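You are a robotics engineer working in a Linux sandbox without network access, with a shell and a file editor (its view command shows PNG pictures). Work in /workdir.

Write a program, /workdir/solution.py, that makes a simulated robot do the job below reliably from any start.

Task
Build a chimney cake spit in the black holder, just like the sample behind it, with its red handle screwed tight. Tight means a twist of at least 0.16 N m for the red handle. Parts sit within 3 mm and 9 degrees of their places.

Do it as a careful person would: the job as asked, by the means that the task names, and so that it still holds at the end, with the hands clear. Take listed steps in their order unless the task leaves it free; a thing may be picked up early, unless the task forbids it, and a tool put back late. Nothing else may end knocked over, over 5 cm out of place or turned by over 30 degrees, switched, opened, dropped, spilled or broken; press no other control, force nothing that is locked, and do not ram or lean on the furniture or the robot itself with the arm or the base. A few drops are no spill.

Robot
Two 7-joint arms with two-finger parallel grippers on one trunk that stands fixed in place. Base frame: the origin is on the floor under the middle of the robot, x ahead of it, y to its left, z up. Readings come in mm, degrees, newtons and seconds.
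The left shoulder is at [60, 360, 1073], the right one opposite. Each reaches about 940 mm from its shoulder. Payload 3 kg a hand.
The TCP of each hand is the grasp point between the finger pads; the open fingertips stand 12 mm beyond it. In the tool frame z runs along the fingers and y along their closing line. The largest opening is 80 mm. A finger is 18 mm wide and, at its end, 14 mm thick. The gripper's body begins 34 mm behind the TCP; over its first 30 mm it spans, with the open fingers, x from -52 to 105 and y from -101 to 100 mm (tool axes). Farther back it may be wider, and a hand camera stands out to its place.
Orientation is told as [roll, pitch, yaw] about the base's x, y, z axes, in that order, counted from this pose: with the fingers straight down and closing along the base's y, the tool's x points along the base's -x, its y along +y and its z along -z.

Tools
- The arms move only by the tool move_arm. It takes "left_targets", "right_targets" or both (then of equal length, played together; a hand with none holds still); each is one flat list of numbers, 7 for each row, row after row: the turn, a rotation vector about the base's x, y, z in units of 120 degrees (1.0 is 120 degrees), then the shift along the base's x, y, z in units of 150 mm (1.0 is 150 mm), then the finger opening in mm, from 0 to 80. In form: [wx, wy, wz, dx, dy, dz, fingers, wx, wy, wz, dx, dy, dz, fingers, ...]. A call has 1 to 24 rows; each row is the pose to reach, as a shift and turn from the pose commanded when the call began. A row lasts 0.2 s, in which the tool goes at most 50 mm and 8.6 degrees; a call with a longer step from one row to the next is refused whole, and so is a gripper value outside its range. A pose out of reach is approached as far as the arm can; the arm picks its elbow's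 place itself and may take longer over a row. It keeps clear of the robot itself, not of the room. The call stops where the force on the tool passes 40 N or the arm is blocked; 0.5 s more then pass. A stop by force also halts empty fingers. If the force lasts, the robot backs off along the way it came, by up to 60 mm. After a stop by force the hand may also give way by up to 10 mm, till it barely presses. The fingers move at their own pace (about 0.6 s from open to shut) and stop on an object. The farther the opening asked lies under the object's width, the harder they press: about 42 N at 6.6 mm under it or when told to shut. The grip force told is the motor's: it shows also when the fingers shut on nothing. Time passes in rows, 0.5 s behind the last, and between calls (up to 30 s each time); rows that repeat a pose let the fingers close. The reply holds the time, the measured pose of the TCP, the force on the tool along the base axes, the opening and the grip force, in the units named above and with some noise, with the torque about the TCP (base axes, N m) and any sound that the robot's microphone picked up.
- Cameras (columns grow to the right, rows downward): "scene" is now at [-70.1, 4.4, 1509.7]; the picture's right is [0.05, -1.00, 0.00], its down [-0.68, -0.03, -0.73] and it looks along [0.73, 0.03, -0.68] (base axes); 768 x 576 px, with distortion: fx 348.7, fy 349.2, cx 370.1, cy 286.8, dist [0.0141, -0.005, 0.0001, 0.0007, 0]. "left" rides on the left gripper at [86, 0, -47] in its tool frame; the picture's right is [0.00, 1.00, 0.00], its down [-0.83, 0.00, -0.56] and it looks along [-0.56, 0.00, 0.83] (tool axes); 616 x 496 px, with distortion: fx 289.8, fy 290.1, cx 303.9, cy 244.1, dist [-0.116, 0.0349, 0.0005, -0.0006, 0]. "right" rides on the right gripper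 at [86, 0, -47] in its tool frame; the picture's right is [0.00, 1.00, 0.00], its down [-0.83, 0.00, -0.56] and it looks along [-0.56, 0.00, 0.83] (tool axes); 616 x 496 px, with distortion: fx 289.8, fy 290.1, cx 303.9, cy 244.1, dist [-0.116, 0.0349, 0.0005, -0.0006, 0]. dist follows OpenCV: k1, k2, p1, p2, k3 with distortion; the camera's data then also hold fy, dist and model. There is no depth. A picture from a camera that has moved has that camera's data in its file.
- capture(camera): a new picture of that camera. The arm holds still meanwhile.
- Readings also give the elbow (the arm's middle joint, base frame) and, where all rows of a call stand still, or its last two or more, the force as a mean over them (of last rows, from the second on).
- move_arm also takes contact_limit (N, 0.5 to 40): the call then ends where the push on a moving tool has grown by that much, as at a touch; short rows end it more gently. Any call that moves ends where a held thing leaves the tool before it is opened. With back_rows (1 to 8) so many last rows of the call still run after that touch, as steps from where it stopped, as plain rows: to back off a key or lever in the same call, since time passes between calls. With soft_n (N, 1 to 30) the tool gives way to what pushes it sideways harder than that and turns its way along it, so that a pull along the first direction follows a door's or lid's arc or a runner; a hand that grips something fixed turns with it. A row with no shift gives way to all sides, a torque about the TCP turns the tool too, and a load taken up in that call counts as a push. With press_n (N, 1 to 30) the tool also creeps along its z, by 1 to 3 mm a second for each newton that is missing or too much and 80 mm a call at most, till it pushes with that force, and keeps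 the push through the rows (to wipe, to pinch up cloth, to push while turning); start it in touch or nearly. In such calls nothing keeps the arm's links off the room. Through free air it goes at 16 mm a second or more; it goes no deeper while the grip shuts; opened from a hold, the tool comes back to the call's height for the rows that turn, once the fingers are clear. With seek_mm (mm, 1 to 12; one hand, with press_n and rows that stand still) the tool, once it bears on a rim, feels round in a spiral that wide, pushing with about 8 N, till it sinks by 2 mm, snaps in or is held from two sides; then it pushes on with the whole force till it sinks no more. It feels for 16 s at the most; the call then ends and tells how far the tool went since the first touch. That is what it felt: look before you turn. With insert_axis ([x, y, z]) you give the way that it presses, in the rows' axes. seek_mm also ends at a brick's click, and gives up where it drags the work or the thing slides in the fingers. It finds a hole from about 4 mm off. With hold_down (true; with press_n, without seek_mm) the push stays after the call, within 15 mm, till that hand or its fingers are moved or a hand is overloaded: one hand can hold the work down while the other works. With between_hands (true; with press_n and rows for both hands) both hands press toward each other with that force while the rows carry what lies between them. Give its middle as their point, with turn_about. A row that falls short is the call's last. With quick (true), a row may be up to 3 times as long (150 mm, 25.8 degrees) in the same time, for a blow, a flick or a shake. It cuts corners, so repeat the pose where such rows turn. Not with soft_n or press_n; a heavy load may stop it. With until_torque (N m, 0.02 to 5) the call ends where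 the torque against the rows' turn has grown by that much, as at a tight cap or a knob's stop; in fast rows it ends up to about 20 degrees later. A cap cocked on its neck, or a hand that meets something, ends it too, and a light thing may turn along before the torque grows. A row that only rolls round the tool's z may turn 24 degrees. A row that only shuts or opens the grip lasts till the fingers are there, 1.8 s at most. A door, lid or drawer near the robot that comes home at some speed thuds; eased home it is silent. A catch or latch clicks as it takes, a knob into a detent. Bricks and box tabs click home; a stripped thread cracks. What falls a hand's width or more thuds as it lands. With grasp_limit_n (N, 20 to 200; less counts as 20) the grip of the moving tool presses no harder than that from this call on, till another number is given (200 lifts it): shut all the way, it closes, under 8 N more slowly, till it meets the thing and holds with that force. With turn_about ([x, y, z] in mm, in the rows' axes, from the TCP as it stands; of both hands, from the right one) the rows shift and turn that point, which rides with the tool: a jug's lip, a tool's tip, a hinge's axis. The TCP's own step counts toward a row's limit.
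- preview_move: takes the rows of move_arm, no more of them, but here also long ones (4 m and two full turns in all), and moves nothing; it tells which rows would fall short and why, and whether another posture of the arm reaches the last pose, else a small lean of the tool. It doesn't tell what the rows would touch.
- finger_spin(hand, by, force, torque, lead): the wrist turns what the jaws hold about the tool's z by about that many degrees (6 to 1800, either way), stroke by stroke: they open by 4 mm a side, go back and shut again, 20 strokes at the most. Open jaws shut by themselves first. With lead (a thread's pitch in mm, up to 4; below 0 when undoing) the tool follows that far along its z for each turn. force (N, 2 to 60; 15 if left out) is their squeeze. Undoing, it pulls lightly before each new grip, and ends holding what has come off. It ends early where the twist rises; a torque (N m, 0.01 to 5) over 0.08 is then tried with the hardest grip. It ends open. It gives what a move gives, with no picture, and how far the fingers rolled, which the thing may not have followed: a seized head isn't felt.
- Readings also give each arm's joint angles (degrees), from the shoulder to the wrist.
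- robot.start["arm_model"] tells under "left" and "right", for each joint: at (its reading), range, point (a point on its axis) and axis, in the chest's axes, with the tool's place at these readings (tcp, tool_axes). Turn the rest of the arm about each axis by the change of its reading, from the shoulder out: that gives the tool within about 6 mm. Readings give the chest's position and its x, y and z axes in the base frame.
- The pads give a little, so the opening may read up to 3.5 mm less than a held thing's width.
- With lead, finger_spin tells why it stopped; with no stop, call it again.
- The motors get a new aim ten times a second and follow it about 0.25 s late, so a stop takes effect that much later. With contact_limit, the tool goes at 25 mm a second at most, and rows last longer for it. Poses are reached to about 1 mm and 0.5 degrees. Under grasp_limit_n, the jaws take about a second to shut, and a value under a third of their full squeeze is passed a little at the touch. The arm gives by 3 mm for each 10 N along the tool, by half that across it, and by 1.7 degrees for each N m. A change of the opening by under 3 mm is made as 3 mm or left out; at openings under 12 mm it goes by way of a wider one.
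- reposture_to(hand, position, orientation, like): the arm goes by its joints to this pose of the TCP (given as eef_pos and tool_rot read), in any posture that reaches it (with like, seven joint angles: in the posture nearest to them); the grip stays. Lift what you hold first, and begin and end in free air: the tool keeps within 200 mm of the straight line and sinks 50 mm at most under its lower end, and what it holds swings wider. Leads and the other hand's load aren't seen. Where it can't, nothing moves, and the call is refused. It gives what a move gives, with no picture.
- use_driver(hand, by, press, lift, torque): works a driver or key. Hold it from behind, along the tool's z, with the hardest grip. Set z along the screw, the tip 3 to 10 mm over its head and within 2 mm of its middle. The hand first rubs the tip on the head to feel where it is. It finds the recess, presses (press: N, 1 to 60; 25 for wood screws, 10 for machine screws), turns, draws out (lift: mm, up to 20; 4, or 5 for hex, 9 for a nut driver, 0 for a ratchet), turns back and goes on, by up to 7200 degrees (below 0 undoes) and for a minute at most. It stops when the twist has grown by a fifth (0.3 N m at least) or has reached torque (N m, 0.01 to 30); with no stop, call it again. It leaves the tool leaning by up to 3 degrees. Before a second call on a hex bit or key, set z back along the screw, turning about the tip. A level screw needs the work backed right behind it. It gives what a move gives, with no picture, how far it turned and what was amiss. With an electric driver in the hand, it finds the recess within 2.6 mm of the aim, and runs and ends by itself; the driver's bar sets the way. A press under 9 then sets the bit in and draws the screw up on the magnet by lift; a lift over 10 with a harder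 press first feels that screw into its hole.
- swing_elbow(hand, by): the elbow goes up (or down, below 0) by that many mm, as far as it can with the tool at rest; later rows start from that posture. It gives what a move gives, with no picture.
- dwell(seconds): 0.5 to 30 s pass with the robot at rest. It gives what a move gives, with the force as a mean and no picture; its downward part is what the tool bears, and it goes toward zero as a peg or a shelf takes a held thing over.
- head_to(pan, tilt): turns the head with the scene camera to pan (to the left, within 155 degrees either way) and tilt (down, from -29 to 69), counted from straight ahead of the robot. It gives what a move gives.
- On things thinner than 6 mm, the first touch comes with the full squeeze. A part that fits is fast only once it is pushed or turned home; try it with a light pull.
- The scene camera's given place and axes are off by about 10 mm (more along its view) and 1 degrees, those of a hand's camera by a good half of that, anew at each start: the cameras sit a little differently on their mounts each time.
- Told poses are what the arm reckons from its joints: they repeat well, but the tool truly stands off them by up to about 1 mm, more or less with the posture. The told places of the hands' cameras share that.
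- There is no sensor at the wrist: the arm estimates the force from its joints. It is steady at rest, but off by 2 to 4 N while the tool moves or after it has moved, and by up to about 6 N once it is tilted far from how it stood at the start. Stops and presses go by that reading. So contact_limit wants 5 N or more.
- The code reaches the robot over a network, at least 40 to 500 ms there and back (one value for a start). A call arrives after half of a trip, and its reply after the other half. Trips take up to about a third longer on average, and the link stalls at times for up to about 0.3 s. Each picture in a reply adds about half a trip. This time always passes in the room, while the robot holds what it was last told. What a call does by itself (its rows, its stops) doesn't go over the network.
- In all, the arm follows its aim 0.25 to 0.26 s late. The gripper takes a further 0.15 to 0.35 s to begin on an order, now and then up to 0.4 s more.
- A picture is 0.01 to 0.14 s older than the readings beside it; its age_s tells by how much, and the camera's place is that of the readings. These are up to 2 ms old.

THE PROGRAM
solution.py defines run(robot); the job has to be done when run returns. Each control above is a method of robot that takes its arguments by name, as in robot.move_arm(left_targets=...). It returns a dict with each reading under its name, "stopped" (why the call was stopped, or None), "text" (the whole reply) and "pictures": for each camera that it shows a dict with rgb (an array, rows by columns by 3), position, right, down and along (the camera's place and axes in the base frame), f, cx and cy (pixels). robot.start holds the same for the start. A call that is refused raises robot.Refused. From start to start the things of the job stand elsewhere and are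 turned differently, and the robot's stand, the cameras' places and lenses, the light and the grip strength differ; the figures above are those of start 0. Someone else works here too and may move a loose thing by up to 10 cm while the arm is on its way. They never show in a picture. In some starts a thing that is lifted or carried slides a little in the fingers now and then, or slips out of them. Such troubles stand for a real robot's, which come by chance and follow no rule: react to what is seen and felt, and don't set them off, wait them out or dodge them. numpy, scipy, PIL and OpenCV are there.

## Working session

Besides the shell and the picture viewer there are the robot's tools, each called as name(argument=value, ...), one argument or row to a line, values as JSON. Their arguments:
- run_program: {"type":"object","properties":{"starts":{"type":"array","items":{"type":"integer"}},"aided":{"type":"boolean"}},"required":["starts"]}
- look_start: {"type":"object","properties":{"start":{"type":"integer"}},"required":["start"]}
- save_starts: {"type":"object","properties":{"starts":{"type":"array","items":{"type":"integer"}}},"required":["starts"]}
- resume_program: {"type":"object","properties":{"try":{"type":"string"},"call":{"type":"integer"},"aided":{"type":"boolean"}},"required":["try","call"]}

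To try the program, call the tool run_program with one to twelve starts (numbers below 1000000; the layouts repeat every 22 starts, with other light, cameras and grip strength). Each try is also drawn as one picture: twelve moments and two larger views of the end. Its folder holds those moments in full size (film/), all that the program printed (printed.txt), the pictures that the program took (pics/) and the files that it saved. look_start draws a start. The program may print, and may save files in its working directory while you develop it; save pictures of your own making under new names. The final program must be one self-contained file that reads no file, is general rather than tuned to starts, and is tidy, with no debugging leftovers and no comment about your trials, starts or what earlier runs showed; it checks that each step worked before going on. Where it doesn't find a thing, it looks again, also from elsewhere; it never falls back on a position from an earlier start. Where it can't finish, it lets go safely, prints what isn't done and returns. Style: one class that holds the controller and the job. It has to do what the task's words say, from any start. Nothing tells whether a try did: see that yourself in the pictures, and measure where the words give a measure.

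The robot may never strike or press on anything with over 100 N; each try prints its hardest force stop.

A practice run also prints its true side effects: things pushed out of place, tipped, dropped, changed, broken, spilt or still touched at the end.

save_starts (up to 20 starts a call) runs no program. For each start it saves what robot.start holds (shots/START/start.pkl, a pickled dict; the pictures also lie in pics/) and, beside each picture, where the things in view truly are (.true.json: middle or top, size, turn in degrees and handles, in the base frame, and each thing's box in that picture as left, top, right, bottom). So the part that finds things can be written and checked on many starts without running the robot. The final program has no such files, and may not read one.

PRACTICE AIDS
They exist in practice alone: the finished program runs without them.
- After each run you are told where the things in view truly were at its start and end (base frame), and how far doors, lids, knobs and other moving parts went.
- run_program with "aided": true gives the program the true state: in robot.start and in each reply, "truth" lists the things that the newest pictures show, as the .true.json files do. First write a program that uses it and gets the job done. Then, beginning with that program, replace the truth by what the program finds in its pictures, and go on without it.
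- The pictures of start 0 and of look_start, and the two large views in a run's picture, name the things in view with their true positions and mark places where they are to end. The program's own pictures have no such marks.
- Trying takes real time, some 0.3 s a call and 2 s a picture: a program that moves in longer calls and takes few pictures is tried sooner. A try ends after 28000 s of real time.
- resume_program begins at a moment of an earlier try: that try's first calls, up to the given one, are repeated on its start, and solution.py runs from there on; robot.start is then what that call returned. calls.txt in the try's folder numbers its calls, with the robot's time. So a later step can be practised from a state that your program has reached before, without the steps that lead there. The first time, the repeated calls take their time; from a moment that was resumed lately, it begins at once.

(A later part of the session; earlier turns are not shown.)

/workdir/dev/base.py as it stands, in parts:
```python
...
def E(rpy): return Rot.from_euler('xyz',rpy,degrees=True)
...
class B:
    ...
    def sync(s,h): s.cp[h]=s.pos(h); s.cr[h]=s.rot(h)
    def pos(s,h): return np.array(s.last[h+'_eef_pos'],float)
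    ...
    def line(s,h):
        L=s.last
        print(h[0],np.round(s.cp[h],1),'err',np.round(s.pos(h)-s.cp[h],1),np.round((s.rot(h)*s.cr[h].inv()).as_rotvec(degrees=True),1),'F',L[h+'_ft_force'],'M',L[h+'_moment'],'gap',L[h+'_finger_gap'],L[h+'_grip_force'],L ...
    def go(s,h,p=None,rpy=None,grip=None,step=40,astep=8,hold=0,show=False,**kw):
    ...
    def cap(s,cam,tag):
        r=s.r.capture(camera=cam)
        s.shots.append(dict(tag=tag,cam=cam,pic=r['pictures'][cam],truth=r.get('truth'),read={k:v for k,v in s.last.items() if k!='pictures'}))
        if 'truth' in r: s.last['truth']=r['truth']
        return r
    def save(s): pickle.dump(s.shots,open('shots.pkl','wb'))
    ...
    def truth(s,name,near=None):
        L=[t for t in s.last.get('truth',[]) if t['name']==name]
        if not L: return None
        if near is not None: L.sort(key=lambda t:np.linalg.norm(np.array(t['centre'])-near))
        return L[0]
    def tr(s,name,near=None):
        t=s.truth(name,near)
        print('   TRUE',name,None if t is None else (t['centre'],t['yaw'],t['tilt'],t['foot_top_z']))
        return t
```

View /workdir/dev/a.png

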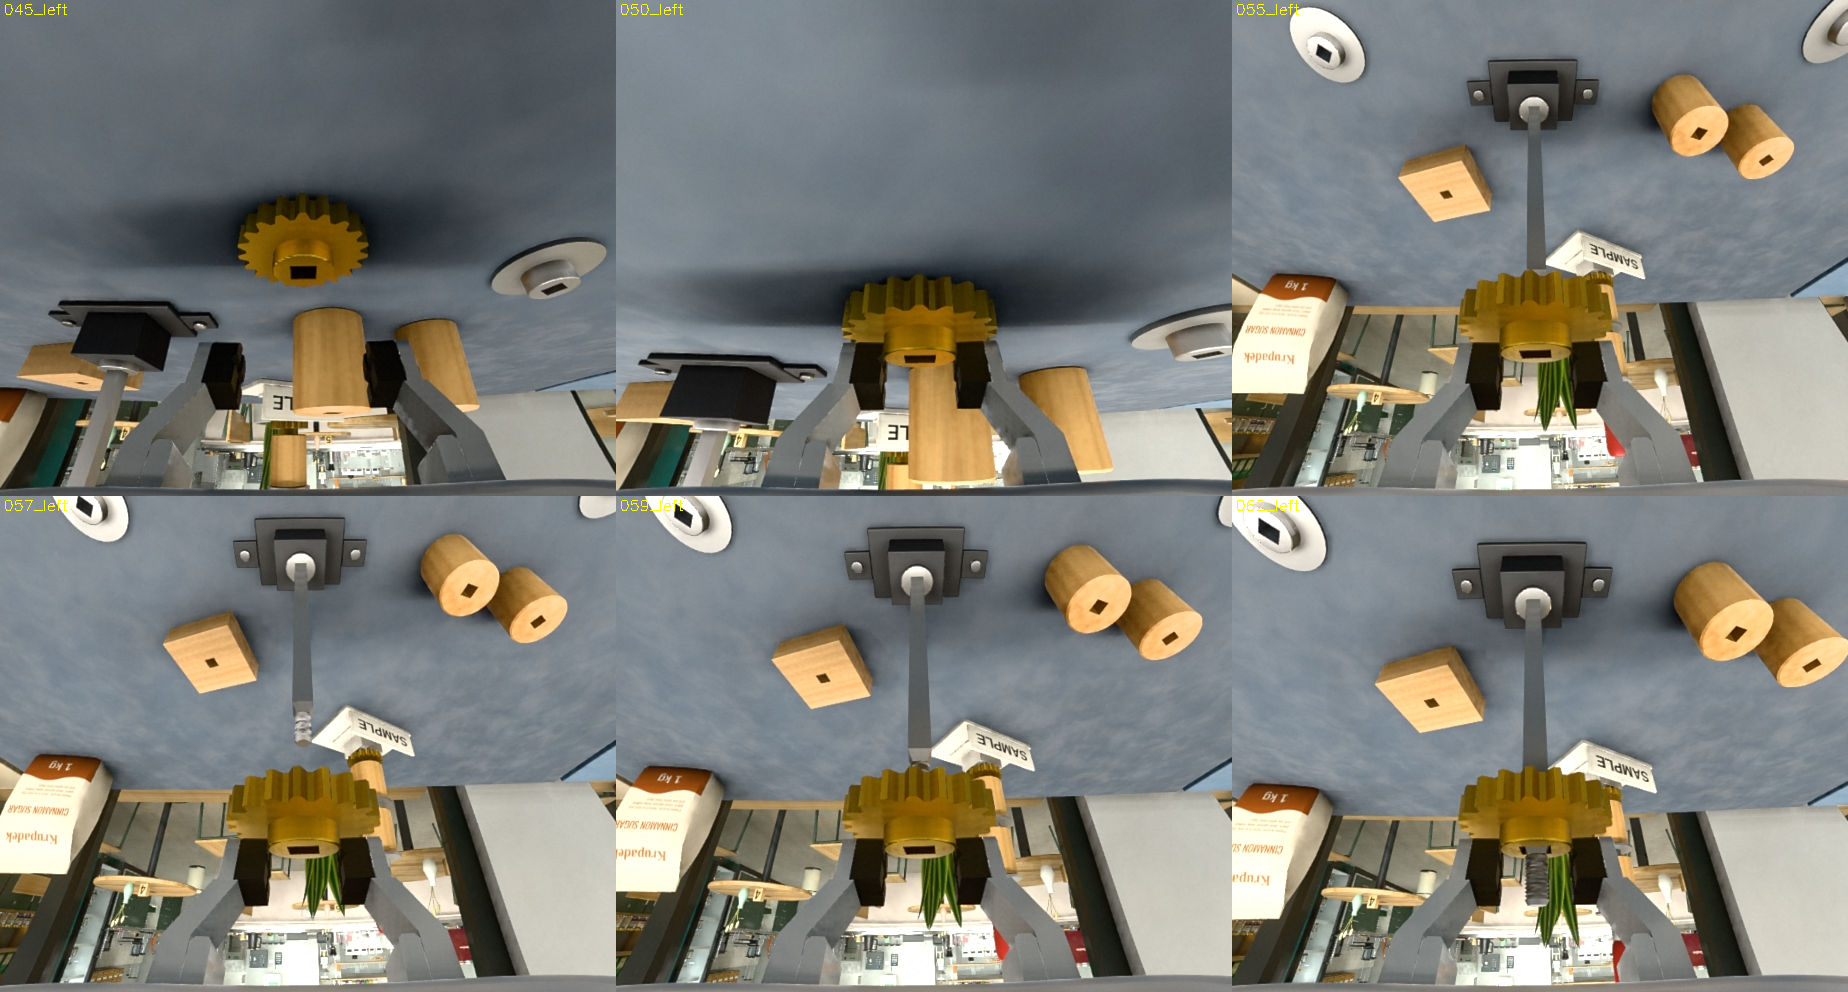

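```bash
cd /workdir; sed -i "s/L\['stopped'\] or ''/(L['stopped'] or '').replace('the force on the tool changed by as much as was asked','TOUCH').split('; the commanded')[0]/" dev/base.py; cat dev/base.py > solution.py; cat >> solution.py <<'E'
def run(robot):
    b=B(robot)
    h='left'
    piv=np.array([770,0,943.]); arm=b.pos(h)-piv
    for p in (-30,-40,-50,-58):
        b.go(h,piv+E([0,p+20,0]).apply(arm),[0,p,0],astep=3,grasp_limit_n=20); b.tr('brass cog');b.tr('square spindle')
    b.cap(h,'piv')
    P=b.cp[h].copy()
    for z in (920,880,840,800):
        P[2]=z
        b.go(h,P,step=4,contact_limit=8);b.tr('brass cog');b.tr('square spindle')
        if b.last['stopped']: break
    b.cap(h,'low')
    b.go(h,grip=70,hold=3,show=True);b.tr('brass cog')
    b.cap(h,'low')
    b.save()
E
```

```text
(no output)
```

resume_program(
  try="011_start0",
  call=50,
  aided=true,
)

```text
start 0: the program ran to its end; ended at 81 s after 12 calls; force stops 0; side effects: none; picture: runs/012_start0/film.png
truly, at the start (base frame, mm): square spindle middle [877.0, -105.0, 852.0], turned -75.0 degrees; brass cog middle [677.0, 128.0, 749.0], turned -91.0 degrees; wooden roller middle [776.0, 144.0, 771.0], turned -106.0 degrees; guard disc middle [723.0, -177.0, 747.0], turned -41.0 degrees; wooden roller middle [803.0, 225.0, 771.0], turned -124.0 degrees; guard disc middle [708.0, 265.0, 747.0], turned -126.0 degrees; red handle middle [645.0, -254.0, 777.0], turned -97.0 degrees
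truly, at the end (base frame, mm): square spindle middle [770.0, 0.0, 856.0], turned -91.0 degrees; brass cog middle [770.0, -1.0, 788.0], turned -91.0 degrees; wooden roller middle [776.0, 144.0, 771.0], turned -106.0 degrees; guard disc middle [723.0, -177.0, 747.0], turned -41.0 degrees; wooden roller middle [803.0, 225.0, 771.0], turned -124.0 degrees; red handle middle [645.0, -254.0, 777.0], turned -97.0 degrees; spindle block middle [877.0, -105.0, 755.0], turned -75.0 degrees; sample spit middle [1060.0, 100.0, 886.0], turned -121.0 degrees
27, -0.05] gap 25.2 21.5  66.8 
   TRUE brass cog ([770.0, 0.0, 938.0], -90.0, 5, [927.0, 950.0])
   TRUE square spindle ([770.0, 0.0, 857.0], -90.0, 0, [749.0, 964.0])
l [762.9   0.  951.9] err [-0.   0.3  0.1] [-0.1 -0.2 -0.1] F [-0.5, 1.2, -3.1] M [-0.1, -0.3, -0.09] gap 25.2 22.9  68.0 
   TRUE brass cog ([770.0, 0.0, 937.0], -91.0, 4, [926.0, 948.0])
   TRUE square spindle ([770.0, 0.0, 857.0], -91.0, 0, [749.0, 964.0])
l [762.9   0.  920. ] err [-0.5  0.2  0.6] [-0.2 -0.3 -0.2] F [-1.5, -0.1, -1.4] M [-0.08, -0.33, -0.03] gap 25.2 22.4  70.3 
   TRUE brass cog ([769.0, 0.0, 906.0], -91.0, 3, [895.0, 916.0])
   TRUE square spindle ([770.0, 0.0, 857.0], -91.0, 0, [749.0, 964.0])
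l [762.9   0.  880. ] err [ 0.3 -0.2  0.7] [-0.2 -0.3 -0.2] F [-0.9, 0.2, -2.0] M [0.0, -0.39, 0.04] gap 25.2 22.7  72.9 
   TRUE brass cog ([770.0, 0.0, 866.0], -91.0, 3, [855.0, 877.0])
   TRUE square spindle ([770.0, 0.0, 857.0], -91.0, 0, [749.0, 964.0])
l [762.9   0.  840. ] err [-0.  -0.2  0.6] [-0.2 -0.3 -0.1] F [-0.1, 1.8, -1.4] M [-0.19, -0.25, -0.17] gap 25.2 22.3  75.5 
   TRUE brass cog ([770.0, 0.0, 825.0], -91.0, 3, [815.0, 836.0])
   TRUE square spindle ([770.0, 0.0, 857.0], -91.0, 0, [749.0, 964.0])
l [762.9   0.  800. ] err [ 0.4 -0.3  3.1] [-0.1 -0.5 -0.1] F [0.4, 2.2, 6.0] M [0.07, -0.25, 0.09] gap 25.2 22.1  78.0 
   TRUE brass cog ([770.0, -1.0, 788.0], -91.0, 0, [779.0, 797.0])
   TRUE square spindle ([770.0, 0.0, 856.0], -90.0, 0, [749.0, 964.0])
l [762.9   0.  800. ] err [ 0.5 -0.6  3.4] [-0.1 -0.4 -0.1] F [0.0, 1.0, 1.0] M [-0.04, -0.35, 0.12] gap 69.8 0.0  80.5 
clock: 80.5
left_eef_pos: [763.4, -0.6, 803.4]
left_tool_rot: [-0.2, -58.4, 0.1]
left_ft_force: [0.0, 1.0, 1.0]
left_mean force: [0.02, 1.12, 1.17]
left_moment: [-0.04, -0.35, 0.12]
left_finger_gap: 69.8
left_grip_force: 0.0
left_joint angles: [69.0, 78.8, -59.5, 88.7, -27.5, -11.5, 97.2]
left_elbow: [240.1, 88.0, 1094.2]
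right_eef_pos: [449.8, -480.4, 1049.7]
right_tool_rot: [-0.2, 0.0, 0.1]
right_ft_force: [-0.2, 0.7, 0.3]
right_mean force: [-0.26, 0.68, 0.31]
right_moment: [0.0, 0.06, -0.05]
right_finger_gap: 80.0
right_grip_force: 0.0
right_joint angles: [50.2, -48.2, -59.5, 142.8, -42.5, 72.4, 17.0]
right_elbow: [-17.9, -565.2, 1314.9]
left joints allow a turn about the tool's z of: [350.0, -120.0]
chest position: [0.1, 0.1, 1073.0]
chest axes: [[1.0, 0.0, 0.0], [0.0, 1.0, 0.0], [0.0, 0.0, 1.0]]
head pan, tilt: [2.7, 42.9]
   TRUE brass cog ([770.0, -1.0, 788.0], -91.0, 0, [779.0, 797.0])
```

```bash
cd /workdir; head -12 runs/012_start0/printed.txt | cut -c1-200
```

```text
l [767.9   0.  954.2] err [-0.4 -0.2  0.5] [-0.1  0.1 -0.1] F [0.5, 2.1, -4.1] M [-0.11, -0.15, -0.14] gap 25.2 22.2  64.1 
   TRUE brass cog ([769.0, -1.0, 939.0], -90.0, 5, [927.0, 950.0])
   TRUE square spindle ([770.0, 0.0, 857.0], -90.0, 0, [749.0, 964.0])
l [766.    0.  953.7] err [-0.5 -1.1  1. ] [-0.3 -0.1  0.3] F [-0.7, 0.3, -0.4] M [0.04, -0.26, -0.01] gap 25.2 22.2  65.4 
   TRUE brass cog ([769.0, -1.0, 939.0], -90.0, 5, [927.0, 951.0])
   TRUE square spindle ([770.0, 0.0, 857.0], -89.0, 0, [749.0, 964.0])
l [764.2   0.  952.8] err [-0.1  0.3  1. ] [-0.3  0.1  0.1] F [1.0, 1.0, -0.3] M [-0.14, -0.27, -0.05] gap 25.2 21.5  66.8 
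   TRUE brass cog ([770.0, 0.0, 938.0], -90.0, 5, [927.0, 950.0])
   TRUE square spindle ([770.0, 0.0, 857.0], -90.0, 0, [749.0, 964.0])
l [762.9   0.  951.9] err [-0.   0.3  0.1] [-0.1 -0.2 -0.1] F [-0.5, 1.2, -3.1] M [-0.1, -0.3, -0.09] gap 25.2 22.9  68.0 
   TRUE brass cog ([770.0, 0.0, 937.0], -91.0, 4, [926.0, 948.0])
   TRUE square spindle ([770.0, 0.0, 857.0], -91.0, 0, [749.0, 964.0])
```

```bash
cd /workdir; tail -2 runs/012_start0/calls.txt; cat dev/base.py > solution.py; cat >> solution.py <<'E'
def run(robot):
    b=B(robot)
    h='left'
    b.go(h,[700,0,830]); b.go(h,[660,80,950],[0,-25,0],grasp_limit_n=200)
    for h,name,c,yaw,th,gz,op,seat in(('left','wooden roller',[776,144],-16,35,54,75,797),('left','guard disc',[708,265],-36,20,17.5,45,859),('left','wooden roller',[803,225],-34,35,54,75,873),('right','guard disc',[723,-177],49,20,17.5,45,935)):
        o=[0,-th,yaw]; sg=1 if h=='left' else -1
        if h=='right': b.go('left',[450,480,1050],[0,0,0])
        b.go(h,[*c,900],o,grip=op)
        b.go(h,[*c,740+gz+40],o,hold=3); b.cap(h,'pre')
        b.go(h,[*c,740+gz],o,step=4,contact_limit=7)
        b.go(h,grip=0,grasp_limit_n=200); b.cap(h,'grip'); b.tr(name,b.pos(h))
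        b.go(h,[*c,900],o)
        b.go(h,[730,100*sg,990+gz],o); b.cap(h,'held'); b.tr(name,b.pos(h))
        o=[0,-th,0]
        b.go(h,[770,0,990+gz],o,hold=3); b.cap(h,'above'); t=b.tr(name,b.pos(h))
        P=np.array([1540-t['centre'][0],-t['centre'][1],0]); gz=b.pos(h)[2]-t['foot_top_z'][0]
        b.go(h,P+Z*(968+gz),o,hold=3)
        b.go(h,P+Z*max(950,seat+gz),o,step=4,contact_limit=7); b.cap(h,'on'); b.tr(name,b.pos(h))
        if b.last['stopped']: break
        if seat<900:
            piv=b.pos(h)-Z*(8 if op<50 else 0); arm=b.pos(h)-piv
            b.go(h,piv+E([0,th-58,0]).apply(arm),[0,-58,0],astep=3,grasp_limit_n=20); b.tr(name,b.pos(h));b.tr('square spindle')
            P=b.cp[h]*[1,1,0]
            b.go(h,P+Z*(seat+gz-8),step=5,contact_limit=8);b.tr(name,b.pos(h))
        b.cap(h,'low')
        b.go(h,grip=80,hold=3);b.tr(name,b.pos(h))
        b.go(h,b.pos(h)+[-70,0,20]); b.cap(h,'back')
        b.go(h,[660,80*sg,980],[0,-25,0])
    b.save()
E
```

```text
61 80.5 s move_arm
62 80.6 s capture
```

resume_program(
  try="012_start0",
  call=61,
  aided=true,
)

```text
start 0: the program ran to its end; ended at 194 s after 85 calls; force stops 1, the hardest at 46 N; side effects: none; picture: runs/013_start0/film.png
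truly, at the start (base frame, mm): square spindle middle [877.0, -105.0, 852.0], turned -75.0 degrees; brass cog middle [677.0, 128.0, 749.0], turned -91.0 degrees; wooden roller middle [776.0, 144.0, 771.0], turned -106.0 degrees; guard disc middle [723.0, -177.0, 747.0], turned -41.0 degrees; wooden roller middle [803.0, 225.0, 771.0], turned -124.0 degrees; guard disc middle [708.0, 265.0, 747.0], turned -126.0 degrees; red handle middle [645.0, -254.0, 777.0], turned -97.0 degrees
truly, at the end (base frame, mm): square spindle middle [770.0, 0.0, 856.0], turned -90.0 degrees; brass cog middle [770.0, -1.0, 788.0], turned -90.0 degrees; wooden roller middle [770.0, 0.0, 828.0], turned -90.0 degrees; guard disc middle [723.0, -177.0, 747.0], turned -41.0 degrees; wooden roller middle [770.0, -1.0, 904.0], turned -90.0 degrees; guard disc middle [770.0, 0.0, 866.0], turned -90.0 degrees; red handle middle [645.0, -254.0, 777.0], turned -97.0 degrees; spindle block middle [877.0, -105.0, 755.0], turned -75.0 degrees
1 0. ] [0. 0. 0.] F [-0.1, -0.7, -1.1] M [0.05, -0.4, 0.13] gap 80.0 0.0  169.6 
   TRUE wooden roller ([770.0, -1.0, 904.0], -90.0, 0, [873.0, 935.0])
l [699.8  -0.5 948. ] err [ 1.   1.  -0.4] [-0.1 -0.1  0. ] F [-0.2, 0.6, -0.5] M [-0.07, -0.32, -0.1] gap 80.0 0.1  170.6 
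l [660.  80. 980.] err [-0.7  0.8 -0.2] [ 0.   0.1 -0.3] F [1.7, -0.4, -0.7] M [0.19, -0.06, 0.03] gap 80.0 0.1  172.3 
l [ 450.  480. 1050.] err [-0.3 -0.5 -0.8] [-0.4 -0.1  0.2] F [0.7, 0.1, -0.9] M [-0.13, 0.04, -0.02] gap 80.0 0.1  176.0 
r [ 723. -177.  900.] err [ 0.  -0.1  0.5] [-0.   0.3  0.2] F [-0.5, -1.6, 2.3] M [0.12, 0.02, -0.02] gap 45.0 0.1  178.8 
r [ 723.  -177.   797.5] err [0.3 0.1 3.2] [-0.2  0.4  0.1] F [-0.9, 0.0, 2.2] M [-0.16, 0.03, -0.13] gap 45.0 0.1 stopped in row 5 (right hand): the force on the tool passed its limit at 46 N (the readings are from after the stop) 180.2 
r [ 723.  -177.   757.5] err [ 0.1  0.1 42.8] [-0.5  0.5 -0. ] F [-0.7, -1.3, 0.3] M [0.17, -0.07, -0.04] gap 45.0 0.1 stopped in row 3 (right hand): TOUCH 181.5 
r [ 723.1 -176.9  800.3] err [ 0.3 -0.8  0. ] [ 0.3  0.1 -0. ] F [-0.7, -1.2, 1.8] M [-0.05, 0.1, -0.01] gap 0.0 31.3  183.2 
   TRUE guard disc ([723.0, -177.0, 747.0], -41.0, 0, [740.0, 754.0])
r [ 723. -177.  900.] err [ 0.1 -0.5 -0.3] [ 0.7  0.  -0. ] F [0.0, -0.7, -1.6] M [0.0, -0.03, -0.15] gap 0.0 31.7  184.4 
r [ 730.  -100.  1007.5] err [ 0.4 -0.6 -0.1] [ 0.6  0.1 -0.1] F [-0.2, -0.5, 0.3] M [0.16, 0.02, -0.04] gap 0.0 31.4  185.8 
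   TRUE guard disc ([770.0, 0.0, 866.0], -90.0, 0, [859.0, 873.0])
r [ 770.     0.  1007.5] err [-2.5 -7.9 -0.5] [ 0.4 -0.3  3.5] F [-0.9, 0.1, 0.1] M [0.03, -0.14, -0.05] gap 0.0 31.6  188.0 
   TRUE guard disc ([770.0, 0.0, 866.0], -90.0, 0, [859.0, 873.0])
r [ 770.    0. 1116.] err [  -2.4   -8.2 -105.9] [ 0.4 -0.4  3.6] F [-0.8, 0.7, -1.2] M [-0.13, -0.14, -0.13] gap 0.0 31.1  188.9 
r [ 770.    0. 1083.] err [ -1.6  -9.9 -68.6] [ 0.4 -0.7  2.8] F [-0.6, 0.3, 0.1] M [-0.06, 0.0, -0.03] gap 0.0 31.3  189.9 
   TRUE guard disc ([770.0, 0.0, 866.0], -90.0, 0, [859.0, 873.0])
r [ 768.4   -9.9 1014.4] err [0.  0.  0.1] [0. 0. 0.] F [-0.5, 0.3, 0.1] M [-0.06, 0.0, -0.03] gap 80.0 0.1  192.1 
   TRUE guard disc ([770.0, 0.0, 866.0], -90.0, 0, [859.0, 873.0])
r [ 698.4   -9.9 1034.5] err [ 1.  -0.7  0. ] [ 0.  -0.2  0. ] F [-1.4, -0.7, 0.4] M [-0.04, 0.0, 0.15] gap 80.0 0.0  193.1 
r [660. -80. 980.] err [-0.3  0.3 -0.5] [ 0.1 -0.3  0.1] F [-1.5, 0.0, 1.3] M [0.06, -0.07, -0.06] gap 80.0 0.0  194.4
```

```bash
cd /workdir; grep -B1 TRUE runs/013_start0/printed.txt | grep -v '^--' | sed 's/err \[[^]]*\] \[[^]]*\]//; s/\.0\b//g' | cut -c1-200 | head -52; tail -2 runs/013_start0/calls.txt
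```

```text
l [776. 144. 794.]  F [1.4, 1.7, 0.4] M [-0.18, -0.13, -0.25] gap 50 42.1  90.8 
   TRUE wooden roller ([776, 144, 771], -106, 0, [740, 802])
l [ 730.  100. 1044.]  F [1.9, 0, -2.5] M [-0.03, -0.3, 0.01] gap 50 41.8  93.5 
   TRUE wooden roller ([730, 100, 1020], -106, 0, [989, 1051])
l [ 770.    0. 1044.]  F [-0.9, 0.6, -1.7] M [-0.15, -0.29, -0.13] gap 50 42.6  95.3 
   TRUE wooden roller ([770, 0, 1021], -90, 0, [990, 1052])
l [770.   0. 950.]  F [-0.3, -0.2, 0] M [0.08, -0.16, 0.05] gap 50 42.4  101 
   TRUE wooden roller ([770, 0, 927], -90, 0, [896, 958])
l [769.4   0.4 947.1]  F [-0.9, 0.3, -1.8] M [0.01, -0.26, -0.03] gap 49.8 20.9  103.3 
   TRUE wooden roller ([768, 1, 923], -91, 2, [891, 955])
   TRUE square spindle ([769, 0, 857], -91, 1, [749, 964])
l [769.4   0.4 840.3]  F [4.1, 0.2, 1.3] M [0.03, -0.08, 0.04] gap 49.8 20.6 stopped in row 22 (left hand): TOUCH 108.3 
   TRUE wooden roller ([768, 1, 828], -91, 1, [797, 860])
l [768.6   0.7 848.8]  F [3.4, 0.2, 0.6] M [0.06, -0.1, 0.06] gap 79.8 0  110.2 
   TRUE wooden roller ([769, 0, 828], -91, 0, [797, 859])
l [708.  265.  757.5]  F [0.8, 0.7, 0.8] M [-0.08, -0.04, -0.04] gap 25 42  120.9 
   TRUE guard disc ([708, 266, 747], -126, 0, [740, 754])
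l [ 730.   100.  1007.5]  F [1.9, 2.4, -2.8] M [-0.21, -0.08, -0.07] gap 25 41.8  124 
   TRUE guard disc ([730, 100, 997], -126, 0, [990, 1004])
l [ 770.     0.  1007.5]  F [1.3, 0.5, -1.8] M [-0.03, -0.12, -0.02] gap 25 42.1  126.2 
   TRUE guard disc ([770, 0, 997], -90, 0, [990, 1004])
l [770.   0. 950.]  F [1.4, 0.9, -0.7] M [-0.19, -0.06, 0.04] gap 25 42.1  130.1 
   TRUE guard disc ([769, 0, 939], -90, 0, [932, 946])
l [764.9   0.1 947.9]  F [-0.3, 0, 1.6] M [-0.08, -0.39, 0.04] gap 25.2 21.8  133.4 
   TRUE guard disc ([770, 0, 939], -89, 6, [929, 950])
   TRUE square spindle ([770, 0, 857], -89, 0, [749, 964])
l [764.9   0.1 868.6]  F [0.5, 0.1, 0] M [-0.14, -0.4, -0.05] gap 25.2 22.2 stopped in row 16 (left hand): TOUCH 137.4 
   TRUE guard disc ([771, 0, 866], -88, 0, [859, 873])
l [765.9   0.7 876.1]  F [1.2, 0.2, 0.1] M [-0.1, -0.36, -0.09] gap 80 0  139.4 
   TRUE guard disc ([770, 0, 866], -88, 0, [859, 873])
l [803. 225. 794.]  F [-0.2, 0.6, 0.4] M [0, -0.3, -0.2] gap 50 42.3  152.1 
   TRUE wooden roller ([802, 225, 771], -124, 0, [740, 802])
l [ 730.  100. 1044.]  F [1, 1.8, -2.2] M [-0.25, -0.26, -0.3] gap 50 41.8  155.3 
   TRUE wooden roller ([728, 99, 1021], -124, 0, [990, 1052])
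l [ 770.    0. 1044.]  F [1.8, 2.8, -2.6] M [-0.22, -0.27, -0.22] gap 50 41.7  157.6 
   TRUE wooden roller ([769, 0, 1021], -90, 0, [990, 1052])
l [771.   0. 950.]  F [1.9, 1.4, -1.5] M [-0.18, -0.13, -0.08] gap 50 42.1  163.3 
   TRUE wooden roller ([770, 0, 927], -90, 0, [896, 958])
l [770.3  -0.1 950.1]  F [-0.9, 0.5, -1.3] M [0.04, -0.27, -0.05] gap 50 20.6  165.8 
   TRUE wooden roller ([768, 0, 926], -90, 2, [894, 958])
   TRUE square spindle ([769, 0, 857], -90, 1, [749, 964])
l [770.3  -0.1 918.7]  F [0.5, -0.7, -0.8] M [0.05, -0.36, 0.13] gap 50 21.2 stopped in row 7 (left hand): TOUCH 167.7 
   TRUE wooden roller ([768, -1, 904], -90, 1, [873, 936])
l [769.8  -0.6 928. ]  F [-0.1, -0.7, -1.1] M [0.05, -0.4, 0.13] gap 80 0  169.6 
   TRUE wooden roller ([770, -1, 904], -90, 0, [873, 935])
r [ 723.1 -176.9  800.3]  F [-0.7, -1.2, 1.8] M [-0.05, 0.1, -0.01] gap 0 31.3  183.2 
   TRUE guard disc ([723, -177, 747], -41, 0, [740, 754])
r [ 730.  -100.  1007.5]  F [-0.2, -0.5, 0.3] M [0.16, 0.02, -0.04] gap 0 31.4  185.8 
   TRUE guard disc ([770, 0, 866], -90, 0, [859, 873])
r [ 770.     0.  1007.5]  F [-0.9, 0.1, 0.1] M [0.03, -0.14, -0.05] gap 0 31.6  188 
   TRUE guard disc ([770, 0, 866], -90, 0, [859, 873])
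r [ 770.    0. 1083.]  F [-0.6, 0.3, 0.1] M [-0.06, 0, -0.03] gap 0 31.3  189.9 
145 193.1 s capture
146 194.4 s move_arm
```

```bash
cd /workdir; grep ' 176.0 ' runs/013_start0/calls.txt; cat dev/base.py > solution.py; cat >> solution.py <<'E'
def run(robot):
    b=B(robot)
    h='right'
    b.last=robot.reposture_to(hand=h,position=[560,-280,1000],orientation=[0,-10,0],like=[9,0,0,130,0,40,9]); b.sync(h); print(b.last[h+'_joint angles'],b.last['clock'])
    name,c,yaw,th,gz,op,seat=('guard disc',[723,-177],9,20,17.5,45,935)
    o=[0,-th,yaw]
    b.go(h,[*c,900],o,grip=op)
    b.go(h,[*c,740+gz+60],o,hold=3); b.cap(h,'pre')
    b.go(h,[*c,740+gz],o,step=4,contact_limit=7)
    b.go(h,grip=0,grasp_limit_n=200); b.cap(h,'grip'); b.tr(name,b.pos(h))
    b.go(h,[*c,900],o)
    b.go(h,[730,-100,990+gz],o)
    o=[0,-th,50]
    b.go(h,[770,0,990+gz],o,hold=3); b.cap(h,'above'); t=b.tr(name,b.pos(h)); print(b.last[h+'_joint angles'])
    b.go(h,[770,0,968+gz],o,hold=3)
    b.go(h,[770,0,seat+gz-5],o,step=4,contact_limit=7); b.cap(h,'on'); b.tr(name,b.pos(h))
    b.go(h,grip=60,hold=3)
    b.go(h,[770,0,1000]); b.cap(h,'back')
    b.go(h,[645,-254,950],[0,0,0])
    b.go(h,[645,-254,850],hold=3); b.cap(h,'hpre')
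    b.go(h,[645,-254,788],step=4,contact_limit=7)
    b.go(h,grip=0); b.cap(h,'hgrip'); b.tr('red handle')
    b.go(h,[645,-254,1000])
    b.go(h,[720,-25,1020],[0,-1.5,27]); b.cap(h,'hnear')
    b.go(h,[770,0,1017],[0,-1.5,27],hold=3); b.cap(h,'hover'); b.tr('red handle'); print(b.last[h+'_joint angles'])
    b.go(h,[770,0,995],step=2,contact_limit=7); b.cap(h,'hon'); b.tr('red handle'); b.tr('square spindle'); print(b.last[h+'_joint angles'])
    b.save()
E
```

```text
127 176.0 s move_arm
```

resume_program(
  try="013_start0",
  call=127,
  aided=true,
)

```text
start 0: the program ran to its end; ended at 216 s after 30 calls; force stops 0; side effects: spit handle is still touched; picture: runs/014_start0/film.png
truly, at the start (base frame, mm): square spindle middle [877.0, -105.0, 852.0], turned -75.0 degrees; brass cog middle [677.0, 128.0, 749.0], turned -91.0 degrees; wooden roller middle [776.0, 144.0, 771.0], turned -106.0 degrees; guard disc middle [723.0, -177.0, 747.0], turned -41.0 degrees; wooden roller middle [803.0, 225.0, 771.0], turned -124.0 degrees; guard disc middle [708.0, 265.0, 747.0], turned -126.0 degrees; red handle middle [645.0, -254.0, 777.0], turned -97.0 degrees
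truly, at the end (base frame, mm): square spindle middle [770.0, 0.0, 857.0], turned -89.0 degrees; brass cog middle [771.0, 0.0, 788.0], turned -89.0 degrees; wooden roller middle [770.0, 1.0, 828.0], turned -89.0 degrees; guard disc middle [770.0, 0.0, 880.0], turned 5.0 degrees; wooden roller middle [821.0, 221.0, 771.0], turned -123.0 degrees; guard disc middle [769.0, 0.0, 866.0], turned -89.0 degrees; red handle middle [770.0, 0.0, 992.0], turned -71.0 degrees; spindle block middle [877.0, -105.0, 755.0], turned -75.0 degrees; sample spit middle [1060.0, 100.0, 886.0], turned -121.0 degrees
[723.0, -176.0, 747.0], -42.0, 0, [740.0, 754.0])
r [ 723. -177.  900.] err [-0.3  0.  -0.6] [-0.2 -0.   0.1] F [-0.6, 0.0, -0.7] M [0.06, -0.01, -0.06] gap 25.2 41.7  185.6 
r [ 730.  -100.  1007.5] err [ 0.2 -0.1  0.2] [ 0.2 -0.2  0.1] F [-0.6, 0.4, -2.3] M [0.07, -0.05, -0.07] gap 25.2 41.8  187.0 
r [ 770.     0.  1007.5] err [ 0.1 -0.5  0.3] [ 0.3 -0.3 -0.1] F [-2.0, -1.7, -1.6] M [0.29, -0.21, -0.13] gap 25.2 42.2  189.4 
   TRUE guard disc ([770.0, 0.0, 997.0], -1.0, 0, [990.0, 1004.0])
[12.7, 40.7, 17.7, 76.1, -3.9, 46.0, -23.2]
r [770.    0.  985.5] err [-0.2 -0.1  0. ] [ 0.2 -0.1 -0.2] F [-0.4, 0.2, -0.9] M [0.03, 0.05, -0.14] gap 25.2 42.0  190.9 
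r [770.    0.  947.5] err [-0.2 -0.4 -0.5] [ 0.2  0.1 -0.1] F [-2.3, -1.0, 0.5] M [-0.03, -0.17, -0.03] gap 25.2 42.1  193.5 
   TRUE guard disc ([770.0, 0.0, 936.0], -1.0, 0, [929.0, 943.0])
r [770.    0.  947.5] err [-0.1 -0.4 -0.3] [ 0.2 -0.1 -0.2] F [-2.2, -1.0, 1.4] M [-0.03, -0.17, -0.03] gap 60.2 0.1  195.4 
r [ 770.    0. 1000.] err [-0.2 -0.1  0. ] [ 0.2  0.1 -0.1] F [-2.0, -1.8, -1.5] M [0.22, -0.27, -0.09] gap 60.2 0.0  196.4 
r [ 645. -254.  950.] err [ 0.3  0.8 -0.1] [ 0.1 -0.2  0.1] F [-1.1, 0.5, 0.5] M [-0.03, -0.14, -0.09] gap 60.2 0.1  199.4 
r [ 645. -254.  850.] err [-0.1  0.   0.4] [ 0.1 -0.2  0.1] F [-1.2, -0.4, 0.4] M [0.06, -0.04, -0.09] gap 60.2 0.2  201.9 
r [ 645. -254.  788.] err [-0.2 -0.1  0. ] [ 0.1 -0.2  0.2] F [-0.2, -0.3, -0.2] M [0.15, -0.07, -0.03] gap 60.2 0.1  205.8 
r [ 645. -254.  788.] err [-0.2 -0.1  0.1] [ 0.1 -0.2  0.2] F [-0.1, -0.3, -0.3] M [0.14, -0.07, -0.03] gap 29.8 41.5  207.0 
   TRUE red handle ([645.0, -254.0, 778.0], -97.0, 0, [740.0, 815.0])
r [ 645. -254. 1000.] err [-0.2 -0.2  0.2] [ 0.1 -0.2  0.1] F [-1.1, -1.7, -2.1] M [0.15, -0.25, -0.11] gap 29.8 41.7  208.9 
r [ 720.  -25. 1020.] err [-0.2  0.1  0.2] [ 0.1 -0.  -0.1] F [0.0, 0.6, -0.7] M [-0.06, 0.04, -0.08] gap 29.8 41.4  211.0 
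r [ 770.    0. 1017.] err [ 0.2 -0.1  0.2] [ 0.1 -0.  -0.2] F [-0.1, -0.4, -0.7] M [0.09, -0.07, -0.03] gap 29.8 42.2  212.8 
   TRUE red handle ([771.0, 0.0, 1007.0], -70.0, 1, [969.0, 1044.0])
[23.5, 60.1, 9.8, 33.3, -8.5, 85.5, 2.0]
r [770.   0. 995.] err [-0.9 -0.9  8.1] [-0.1 -0.  -0.1] F [-0.6, 0.2, 0.8] M [-0.11, 0.0, 0.02] gap 29.8 42.0 stopped in row 11 (right hand): TOUCH 215.7 
   TRUE red handle ([770.0, 0.0, 992.0], -71.0, 0, [955.0, 1030.0])
   TRUE square spindle ([770.0, 0.0, 857.0], -89.0, 0, [749.0, 964.0])
[22.8, 57.5, 9.9, 40.1, -8.5, 81.4, 2.4]
```

```bash
cd /workdir; tail -2 runs/014_start0/calls.txt; cat dev/base.py > solution.py; cat >> solution.py <<'E'
def run(robot):
    b=B(robot)
    h='right'
    b.tr('red handle'); b.tr('wooden roller',b.pos(h))
    for i in range(8):
        b.last=robot.finger_spin(hand=h,by=180 if i<2 else 360,force=15,torque=.25,lead=1.5); b.line(h); print(b.last[h+'_joint angles'],b.last[h+'_tool_rot'])
        print([l for l in b.last['text'].split('\n') if not l.startswith(('left_','right_','chest','head','clock'))])
        b.tr('red handle');b.tr('square spindle')
        if b.last['stopped']: break
    b.cap(h,'end')
    b.save()
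E
```

```text
156 215.7 s move_arm
157 215.7 s capture
```

resume_program(
  try="014_start0",
  call=156,
  aided=true,
)

```text
start 0: the program ran to its end; ended at 360 s after 6 calls; force stops 0; side effects: spit handle is still touched; picture: runs/015_start0/film.png
truly, at the start (base frame, mm): square spindle middle [877.0, -105.0, 852.0], turned -75.0 degrees; brass cog middle [677.0, 128.0, 749.0], turned -91.0 degrees; wooden roller middle [776.0, 144.0, 771.0], turned -106.0 degrees; guard disc middle [723.0, -177.0, 747.0], turned -41.0 degrees; wooden roller middle [803.0, 225.0, 771.0], turned -124.0 degrees; guard disc middle [708.0, 265.0, 747.0], turned -126.0 degrees; red handle middle [645.0, -254.0, 777.0], turned -97.0 degrees
truly, at the end (base frame, mm): square spindle middle [769.0, 0.0, 857.0], turned -91.0 degrees; brass cog middle [770.0, -1.0, 788.0], turned -92.0 degrees; wooden roller middle [769.0, 0.0, 828.0], turned -91.0 degrees; guard disc middle [769.0, 0.0, 880.0], turned 2.0 degrees; wooden roller middle [821.0, 221.0, 771.0], turned -123.0 degrees; guard disc middle [769.0, 0.0, 866.0], turned -91.0 degrees; red handle middle [769.0, 0.0, 987.0], turned -70.0 degrees; spindle block middle [877.0, -105.0, 755.0], turned -75.0 degrees; sample spit middle [1060.0, 100.0, 886.0], turned -121.0 degrees
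   TRUE red handle ([770.0, 0.0, 992.0], -71.0, 0, [955.0, 1030.0])
   TRUE wooden roller ([770.0, 1.0, 828.0], -89.0, 0, [797.0, 859.0])
r [ 769.2   -0.9 1003. ] err [ 0.4  1.1 -0.1] [ 0.2 -0.4 -0.2] F [-0.4, 0.2, 2.0] M [0.07, -0.09, -0.13] gap 45.8 0.1  234.0 ['fingers rolled: 180.0', 'strokes: 3']
[23.5, 56.8, 8.2, 41.4, -7.1, 80.2, 2.3] [-0.1, -2.0, 26.7]
['fingers rolled: 180.0', 'strokes: 3']
   TRUE red handle ([770.0, 0.0, 992.0], 108.0, 0, [954.0, 1029.0])
   TRUE square spindle ([770.0, 0.0, 856.0], -96.0, 0, [749.0, 964.0])
r [ 769.2   -0.9 1003. ] err [-0.6  2.6 -1.4] [-0.5 -0.7  0.1] F [-1.3, 0.1, 0.8] M [0.04, -0.21, -0.06] gap 45.5 0.0  253.6 ['fingers rolled: 180.0', 'strokes: 3']
[24.4, 56.7, 6.8, 41.5, -6.7, 80.1, 2.1] [-0.9, -1.9, 27.0]
['fingers rolled: 180.0', 'strokes: 3']
   TRUE red handle ([770.0, 0.0, 991.0], -72.0, 0, [953.0, 1028.0])
   TRUE square spindle ([770.0, 0.0, 856.0], -94.0, 0, [749.0, 964.0])
r [ 769.2   -0.9 1003. ] err [-3.1  3.1 -1.9] [-0.8 -1.5 -0.2] F [-1.7, 0.8, 1.6] M [0.02, -0.12, 0.01] gap 45.5 0.1  284.7 ['fingers rolled: 360.0', 'strokes: 4']
[24.9, 54.1, 5.5, 46.3, -6.2, 77.3, 2.7] [-1.5, -2.5, 26.7]
['fingers rolled: 360.0', 'strokes: 4']
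   TRUE red handle ([770.0, 0.0, 990.0], -72.0, 0, [952.0, 1027.0])
   TRUE square spindle ([770.0, 0.0, 856.0], -92.0, 0, [749.0, 964.0])
r [ 769.2   -0.9 1003. ] err [-4.8  3.5 -1.4] [-1.1 -2.1 -0.3] F [-0.8, -0.9, -0.3] M [0.09, -0.03, -0.01] gap 45.8 0.1  317.4 ['fingers rolled: 360.0', 'strokes: 4']
[25.3, 52.8, 4.9, 48.6, -6.2, 75.9, 2.8] [-2.0, -2.9, 26.7]
['fingers rolled: 360.0', 'strokes: 4']
   TRUE red handle ([770.0, 0.0, 988.0], -72.0, 0, [951.0, 1026.0])
   TRUE square spindle ([770.0, 0.0, 856.0], -91.0, 0, [749.0, 964.0])
r [ 769.2   -0.9 1003. ] err [-7.7  3.4 -0.3] [-2.7 -1.1 53.9] F [-0.9, 0.6, -0.1] M [0.05, -0.11, -0.05] gap 45.8 0.9 the twist at the wrist rose to the torque asked for 359.5 ['fingers rolled: 329.0', 'strokes: 5']
[21.7, 53.5, 12.5, 47.8, -11.9, 77.6, -49.4] [-2.5, 0.0, 80.8]
['fingers rolled: 329.0', 'strokes: 5', 'stopped: the twist at the wrist rose to the torque asked for']
   TRUE red handle ([769.0, 0.0, 987.0], -70.0, 0, [950.0, 1025.0])
   TRUE square spindle ([769.0, 0.0, 857.0], -91.0, 0, [749.0, 964.0])
```

```bash
cd /workdir; cat dev/base.py > solution.py; cat >> solution.py <<'E'
def run(robot):
    b=B(robot)
    h='right'
    def roll(a,step=20,dz=0,hold=0,**kw):
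        ax=b.cr[h].apply([0,0,-1])
        rpy=(Rot.from_rotvec(ax*a,degrees=True)*b.cr[h]).as_euler('xyz',degrees=True)
        b.go(h,b.cp[h]+ax*dz,rpy,astep=step,hold=hold,**kw)
    line=b.line
    def l2(h):
        L=b.last;t=b.truth('red handle');s=b.truth('square spindle')
        print(b.pos(h),L[h+'_tool_rot'],L[h+'_ft_force'][2],'Mz',L[h+'_moment'][2],L[h+'_finger_gap'],L[h+'_grip_force'],'j7',L[h+'_joint angles'][6],t['yaw'],t['foot_top_z'][0],s['yaw'],(L['stopped'] or '')[:60],[l for l in L['text'].split('\n') if not l.startswith(('left','right','chest','head','clock','stop'))] or '')
    b.line=l2
    b.go(h,b.pos(h)+[.8,.8,0],[0,-1,27],grip=50,hold=2)
    roll(-90)
    for i in range(9):
        b.line=lambda h:None
        b.go(h,grip=0,grasp_limit_n=25)
        b.line=l2
        roll(170 if i<8 else 50,dz=.6,until_torque=.25)
        if b.last['stopped'] or i==8: break
        b.line=lambda h:None
        b.go(h,grip=50); roll(-170)
    for i in range(24):
        roll(3,step=1,hold=1)
    b.go(h,grip=50,hold=3)
E
```

```text
(no output)
```

resume_program(
  try="014_start0",
  call=156,
  aided=true,
)

```text
start 0: the program ran to its end; ended at 323 s after 61 calls; force stops 0; side effects: none; picture: runs/016_start0/film.png
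truly, at the start (base frame, mm): square spindle middle [877.0, -105.0, 852.0], turned -75.0 degrees; brass cog middle [677.0, 128.0, 749.0], turned -91.0 degrees; wooden roller middle [776.0, 144.0, 771.0], turned -106.0 degrees; guard disc middle [723.0, -177.0, 747.0], turned -41.0 degrees; wooden roller middle [803.0, 225.0, 771.0], turned -124.0 degrees; guard disc middle [708.0, 265.0, 747.0], turned -126.0 degrees; red handle middle [645.0, -254.0, 777.0], turned -97.0 degrees
truly, at the end (base frame, mm): square spindle middle [770.0, 0.0, 856.0], turned -96.0 degrees; brass cog middle [770.0, -1.0, 788.0], turned -97.0 degrees; wooden roller middle [770.0, 0.0, 828.0], turned -97.0 degrees; guard disc middle [770.0, 0.0, 880.0], turned -3.0 degrees; wooden roller middle [821.0, 221.0, 771.0], turned -123.0 degrees; guard disc middle [770.0, 0.0, 866.0], turned -97.0 degrees; red handle middle [770.0, 0.0, 987.0], turned -78.0 degrees; spindle block middle [877.0, -105.0, 755.0], turned -75.0 degrees; sample spit middle [1060.0, 100.0, 886.0], turned -121.0 degrees
 
[769.3  -0.4 998.8] [0.7, -0.6, -52.8] 2.1 Mz -0.15 30.0 25.4 j7 79.0 179.0 951.0 -96.0  
[769.4  -0.5 998.5] [0.7, -0.8, -52.8] 0.9 Mz -0.03 29.5 25.0 j7 78.9 10.0 950.0 -96.0  
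[770.3   0.3 997.4] [-0.6, -0.8, 67.2] -0.2 Mz -0.03 30.0 25.2 j7 -38.2 -39.0 950.0 -96.0  
[770.2   0.  997.4] [-0.6, -1.0, 64.3] 0.1 Mz -0.03 30.0 25.3 j7 -35.4 -42.0 950.0 -96.0  
[770.5   0.5 997.4] [-0.6, -0.9, 61.1] 0.2 Mz -0.06 30.0 25.3 j7 -32.4 -46.0 950.0 -96.0  
[770.6   0.3 997.4] [-0.5, -0.9, 58.3] 0.4 Mz 0.03 30.0 25.5 j7 -29.6 -48.0 950.0 -96.0  
[770.7   0.5 997.4] [-0.5, -0.9, 55.1] 0.0 Mz -0.01 30.0 25.1 j7 -26.5 -52.0 950.0 -96.0  
[770.7   0.1 997.3] [-0.4, -1.1, 52.2] 0.3 Mz -0.01 30.0 25.1 j7 -23.7 -54.0 950.0 -96.0  
[770.6   0.5 997.3] [-0.4, -1.2, 49.4] 0.0 Mz 0.03 30.0 24.9 j7 -19.4 -57.0 950.0 -96.0  
[770.8   0.2 997.3] [-0.3, -1.3, 46.5] 0.6 Mz 0.11 30.0 25.6 j7 -16.5 -60.0 950.0 -97.0  
[770.9   0.3 997.3] [-0.4, -1.2, 43.5] 1.4 Mz 0.01 30.0 24.9 j7 -13.7 -63.0 950.0 -97.0  
[770.7   0.  997.3] [-0.3, -1.4, 40.5] 0.5 Mz 0.19 30.0 25.0 j7 -10.6 -66.0 950.0 -97.0  
[770.8   0.2 997.3] [-0.2, -1.3, 37.5] 0.8 Mz 0.19 30.0 25.5 j7 -7.7 -69.0 950.0 -97.0  
[770.9   0.3 997.3] [-0.2, -1.3, 34.7] 1.0 Mz 0.18 30.0 25.3 j7 -5.0 -72.0 950.0 -97.0  
[770.6   0.2 997.3] [-0.2, -1.3, 31.7] 1.0 Mz 0.28 30.0 24.8 j7 -2.1 -74.0 950.0 -97.0  
[770.8   0.2 997.3] [-0.1, -1.4, 28.6] 0.9 Mz 0.21 30.0 24.8 j7 0.9 -77.0 950.0 -97.0  
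[770.8   0.3 997.4] [0.1, -1.3, 25.7] -0.4 Mz 0.27 30.0 25.0 j7 3.7 -79.0 950.0 -97.0  
[770.9   0.5 997.5] [0.0, -1.4, 22.8] -0.1 Mz 0.22 29.8 24.8 j7 6.6 -79.0 950.0 -97.0  
[770.9   0.5 997.6] [-0.1, -1.2, 19.8] -0.4 Mz 0.15 29.5 23.8 j7 9.4 -79.0 950.0 -97.0  
[771.1   0.3 997.7] [0.2, -1.3, 17.2] -1.0 Mz 0.47 29.8 24.2 j7 11.9 -80.0 950.0 -98.0  
[771.   -0.1 997.8] [0.4, -1.5, 14.0] -1.3 Mz 0.43 30.0 24.9 j7 15.0 -80.0 950.0 -98.0  
[770.9   0.6 997.9] [0.3, -1.2, 10.9] -0.5 Mz 0.46 30.0 25.1 j7 18.1 -80.0 950.0 -98.0  
[770.8   0.5 997.9] [0.2, -1.3, 8.0] 0.4 Mz 0.32 30.0 25.3 j7 21.0 -79.0 950.0 -97.0  
[770.6   0.4 998. ] [0.1, -1.4, 4.7] -0.2 Mz 0.22 29.8 24.3 j7 24.2 -79.0 950.0 -97.0  
[770.3   0.4 998. ] [0.3, -1.4, 1.9] 1.4 Mz 0.22 29.5 24.0 j7 27.0 -79.0 950.0 -97.0  
[770.1   0.5 998.1] [0.5, -1.4, -0.9] 0.9 Mz 0.28 29.8 24.1 j7 29.7 -80.0 950.0 -98.0  
[770.5   0.6 998.1] [0.5, -1.2, -4.0] 0.8 Mz 0.42 30.0 24.8 j7 32.6 -80.0 950.0 -98.0  
[770.2   0.9 997.2] [0.8, -1.2, -4.8] 0.9 Mz -0.11 50.0 0.0 j7 33.5 -78.0 950.0 -96.0
```

```bash
cd /workdir; head -16 runs/016_start0/printed.txt
```

```text
[ 770.3    0.8 1002.4] [0.2, -1.0, 26.9] 1.4 Mz -0.11 49.8 0.1 j7 2.1 -71.0 955.0 -89.0  
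[ 769.9    0.7 1003.4] [-1.0, -0.1, 117.3] 0.1 Mz -0.07 49.8 0.0 j7 -86.7 -71.0 955.0 -89.0  
[ 769.7    0.3 1002.7] [0.5, -0.6, -53.2] -0.7 Mz -0.04 29.8 25.7 j7 80.0 118.0 954.0 -96.0  
[ 769.4   -0.4 1002.2] [0.6, -0.5, -53.1] 1.0 Mz -0.11 30.0 25.5 j7 79.7 -51.0 953.0 -96.0  
[ 769.6   -0.2 1001. ] [0.6, -0.5, -53.1] 0.5 Mz -0.09 29.8 25.1 j7 79.4 138.0 953.0 -96.0  
[ 769.1    0.1 1000.5] [0.7, -0.7, -52.8] 2.4 Mz -0.12 30.0 24.9 j7 79.0 -31.0 952.0 -96.0  
[769.4  -0.1 999.9] [0.6, -0.5, -52.9] 1.3 Mz -0.03 30.0 25.3 j7 79.7 159.0 952.0 -96.0  
[769.8  -0.4 999.5] [0.6, -0.8, -52.9] 0.0 Mz -0.01 29.8 24.9 j7 79.4 -11.0 951.0 -96.0  
[769.3  -0.4 998.8] [0.7, -0.6, -52.8] 2.1 Mz -0.15 30.0 25.4 j7 79.0 179.0 951.0 -96.0  
[769.4  -0.5 998.5] [0.7, -0.8, -52.8] 0.9 Mz -0.03 29.5 25.0 j7 78.9 10.0 950.0 -96.0  
[770.3   0.3 997.4] [-0.6, -0.8, 67.2] -0.2 Mz -0.03 30.0 25.2 j7 -38.2 -39.0 950.0 -96.0  
[770.2   0.  997.4] [-0.6, -1.0, 64.3] 0.1 Mz -0.03 30.0 25.3 j7 -35.4 -42.0 950.0 -96.0  
[770.5   0.5 997.4] [-0.6, -0.9, 61.1] 0.2 Mz -0.06 30.0 25.3 j7 -32.4 -46.0 950.0 -96.0  
[770.6   0.3 997.4] [-0.5, -0.9, 58.3] 0.4 Mz 0.03 30.0 25.5 j7 -29.6 -48.0 950.0 -96.0  
[770.7   0.5 997.4] [-0.5, -0.9, 55.1] 0.0 Mz -0.01 30.0 25.1 j7 -26.5 -52.0 950.0 -96.0  
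[770.7   0.1 997.3] [-0.4, -1.1, 52.2] 0.3 Mz -0.01 30.0 25.1 j7 -23.7 -54.0 950.0 -96.0  
```

```bash
cd /workdir
python3 - <<'E'
import pickle,cv2,numpy as np
rows=[]
for s in (15,6,18):
    S=pickle.load(open(f'runs/010_start{s}/shots.pkl','rb'))
    a=[x['pic']['rgb'][::-1,::-1] for x in S if x['tag']=='over']+[S[0]['pic']['rgb'][:496,76:692]]
    rows.append(np.hstack(a))
cv2.imwrite('dev/a.png',np.vstack(rows)[...,::-1])
E
```

```text
(no output)
```

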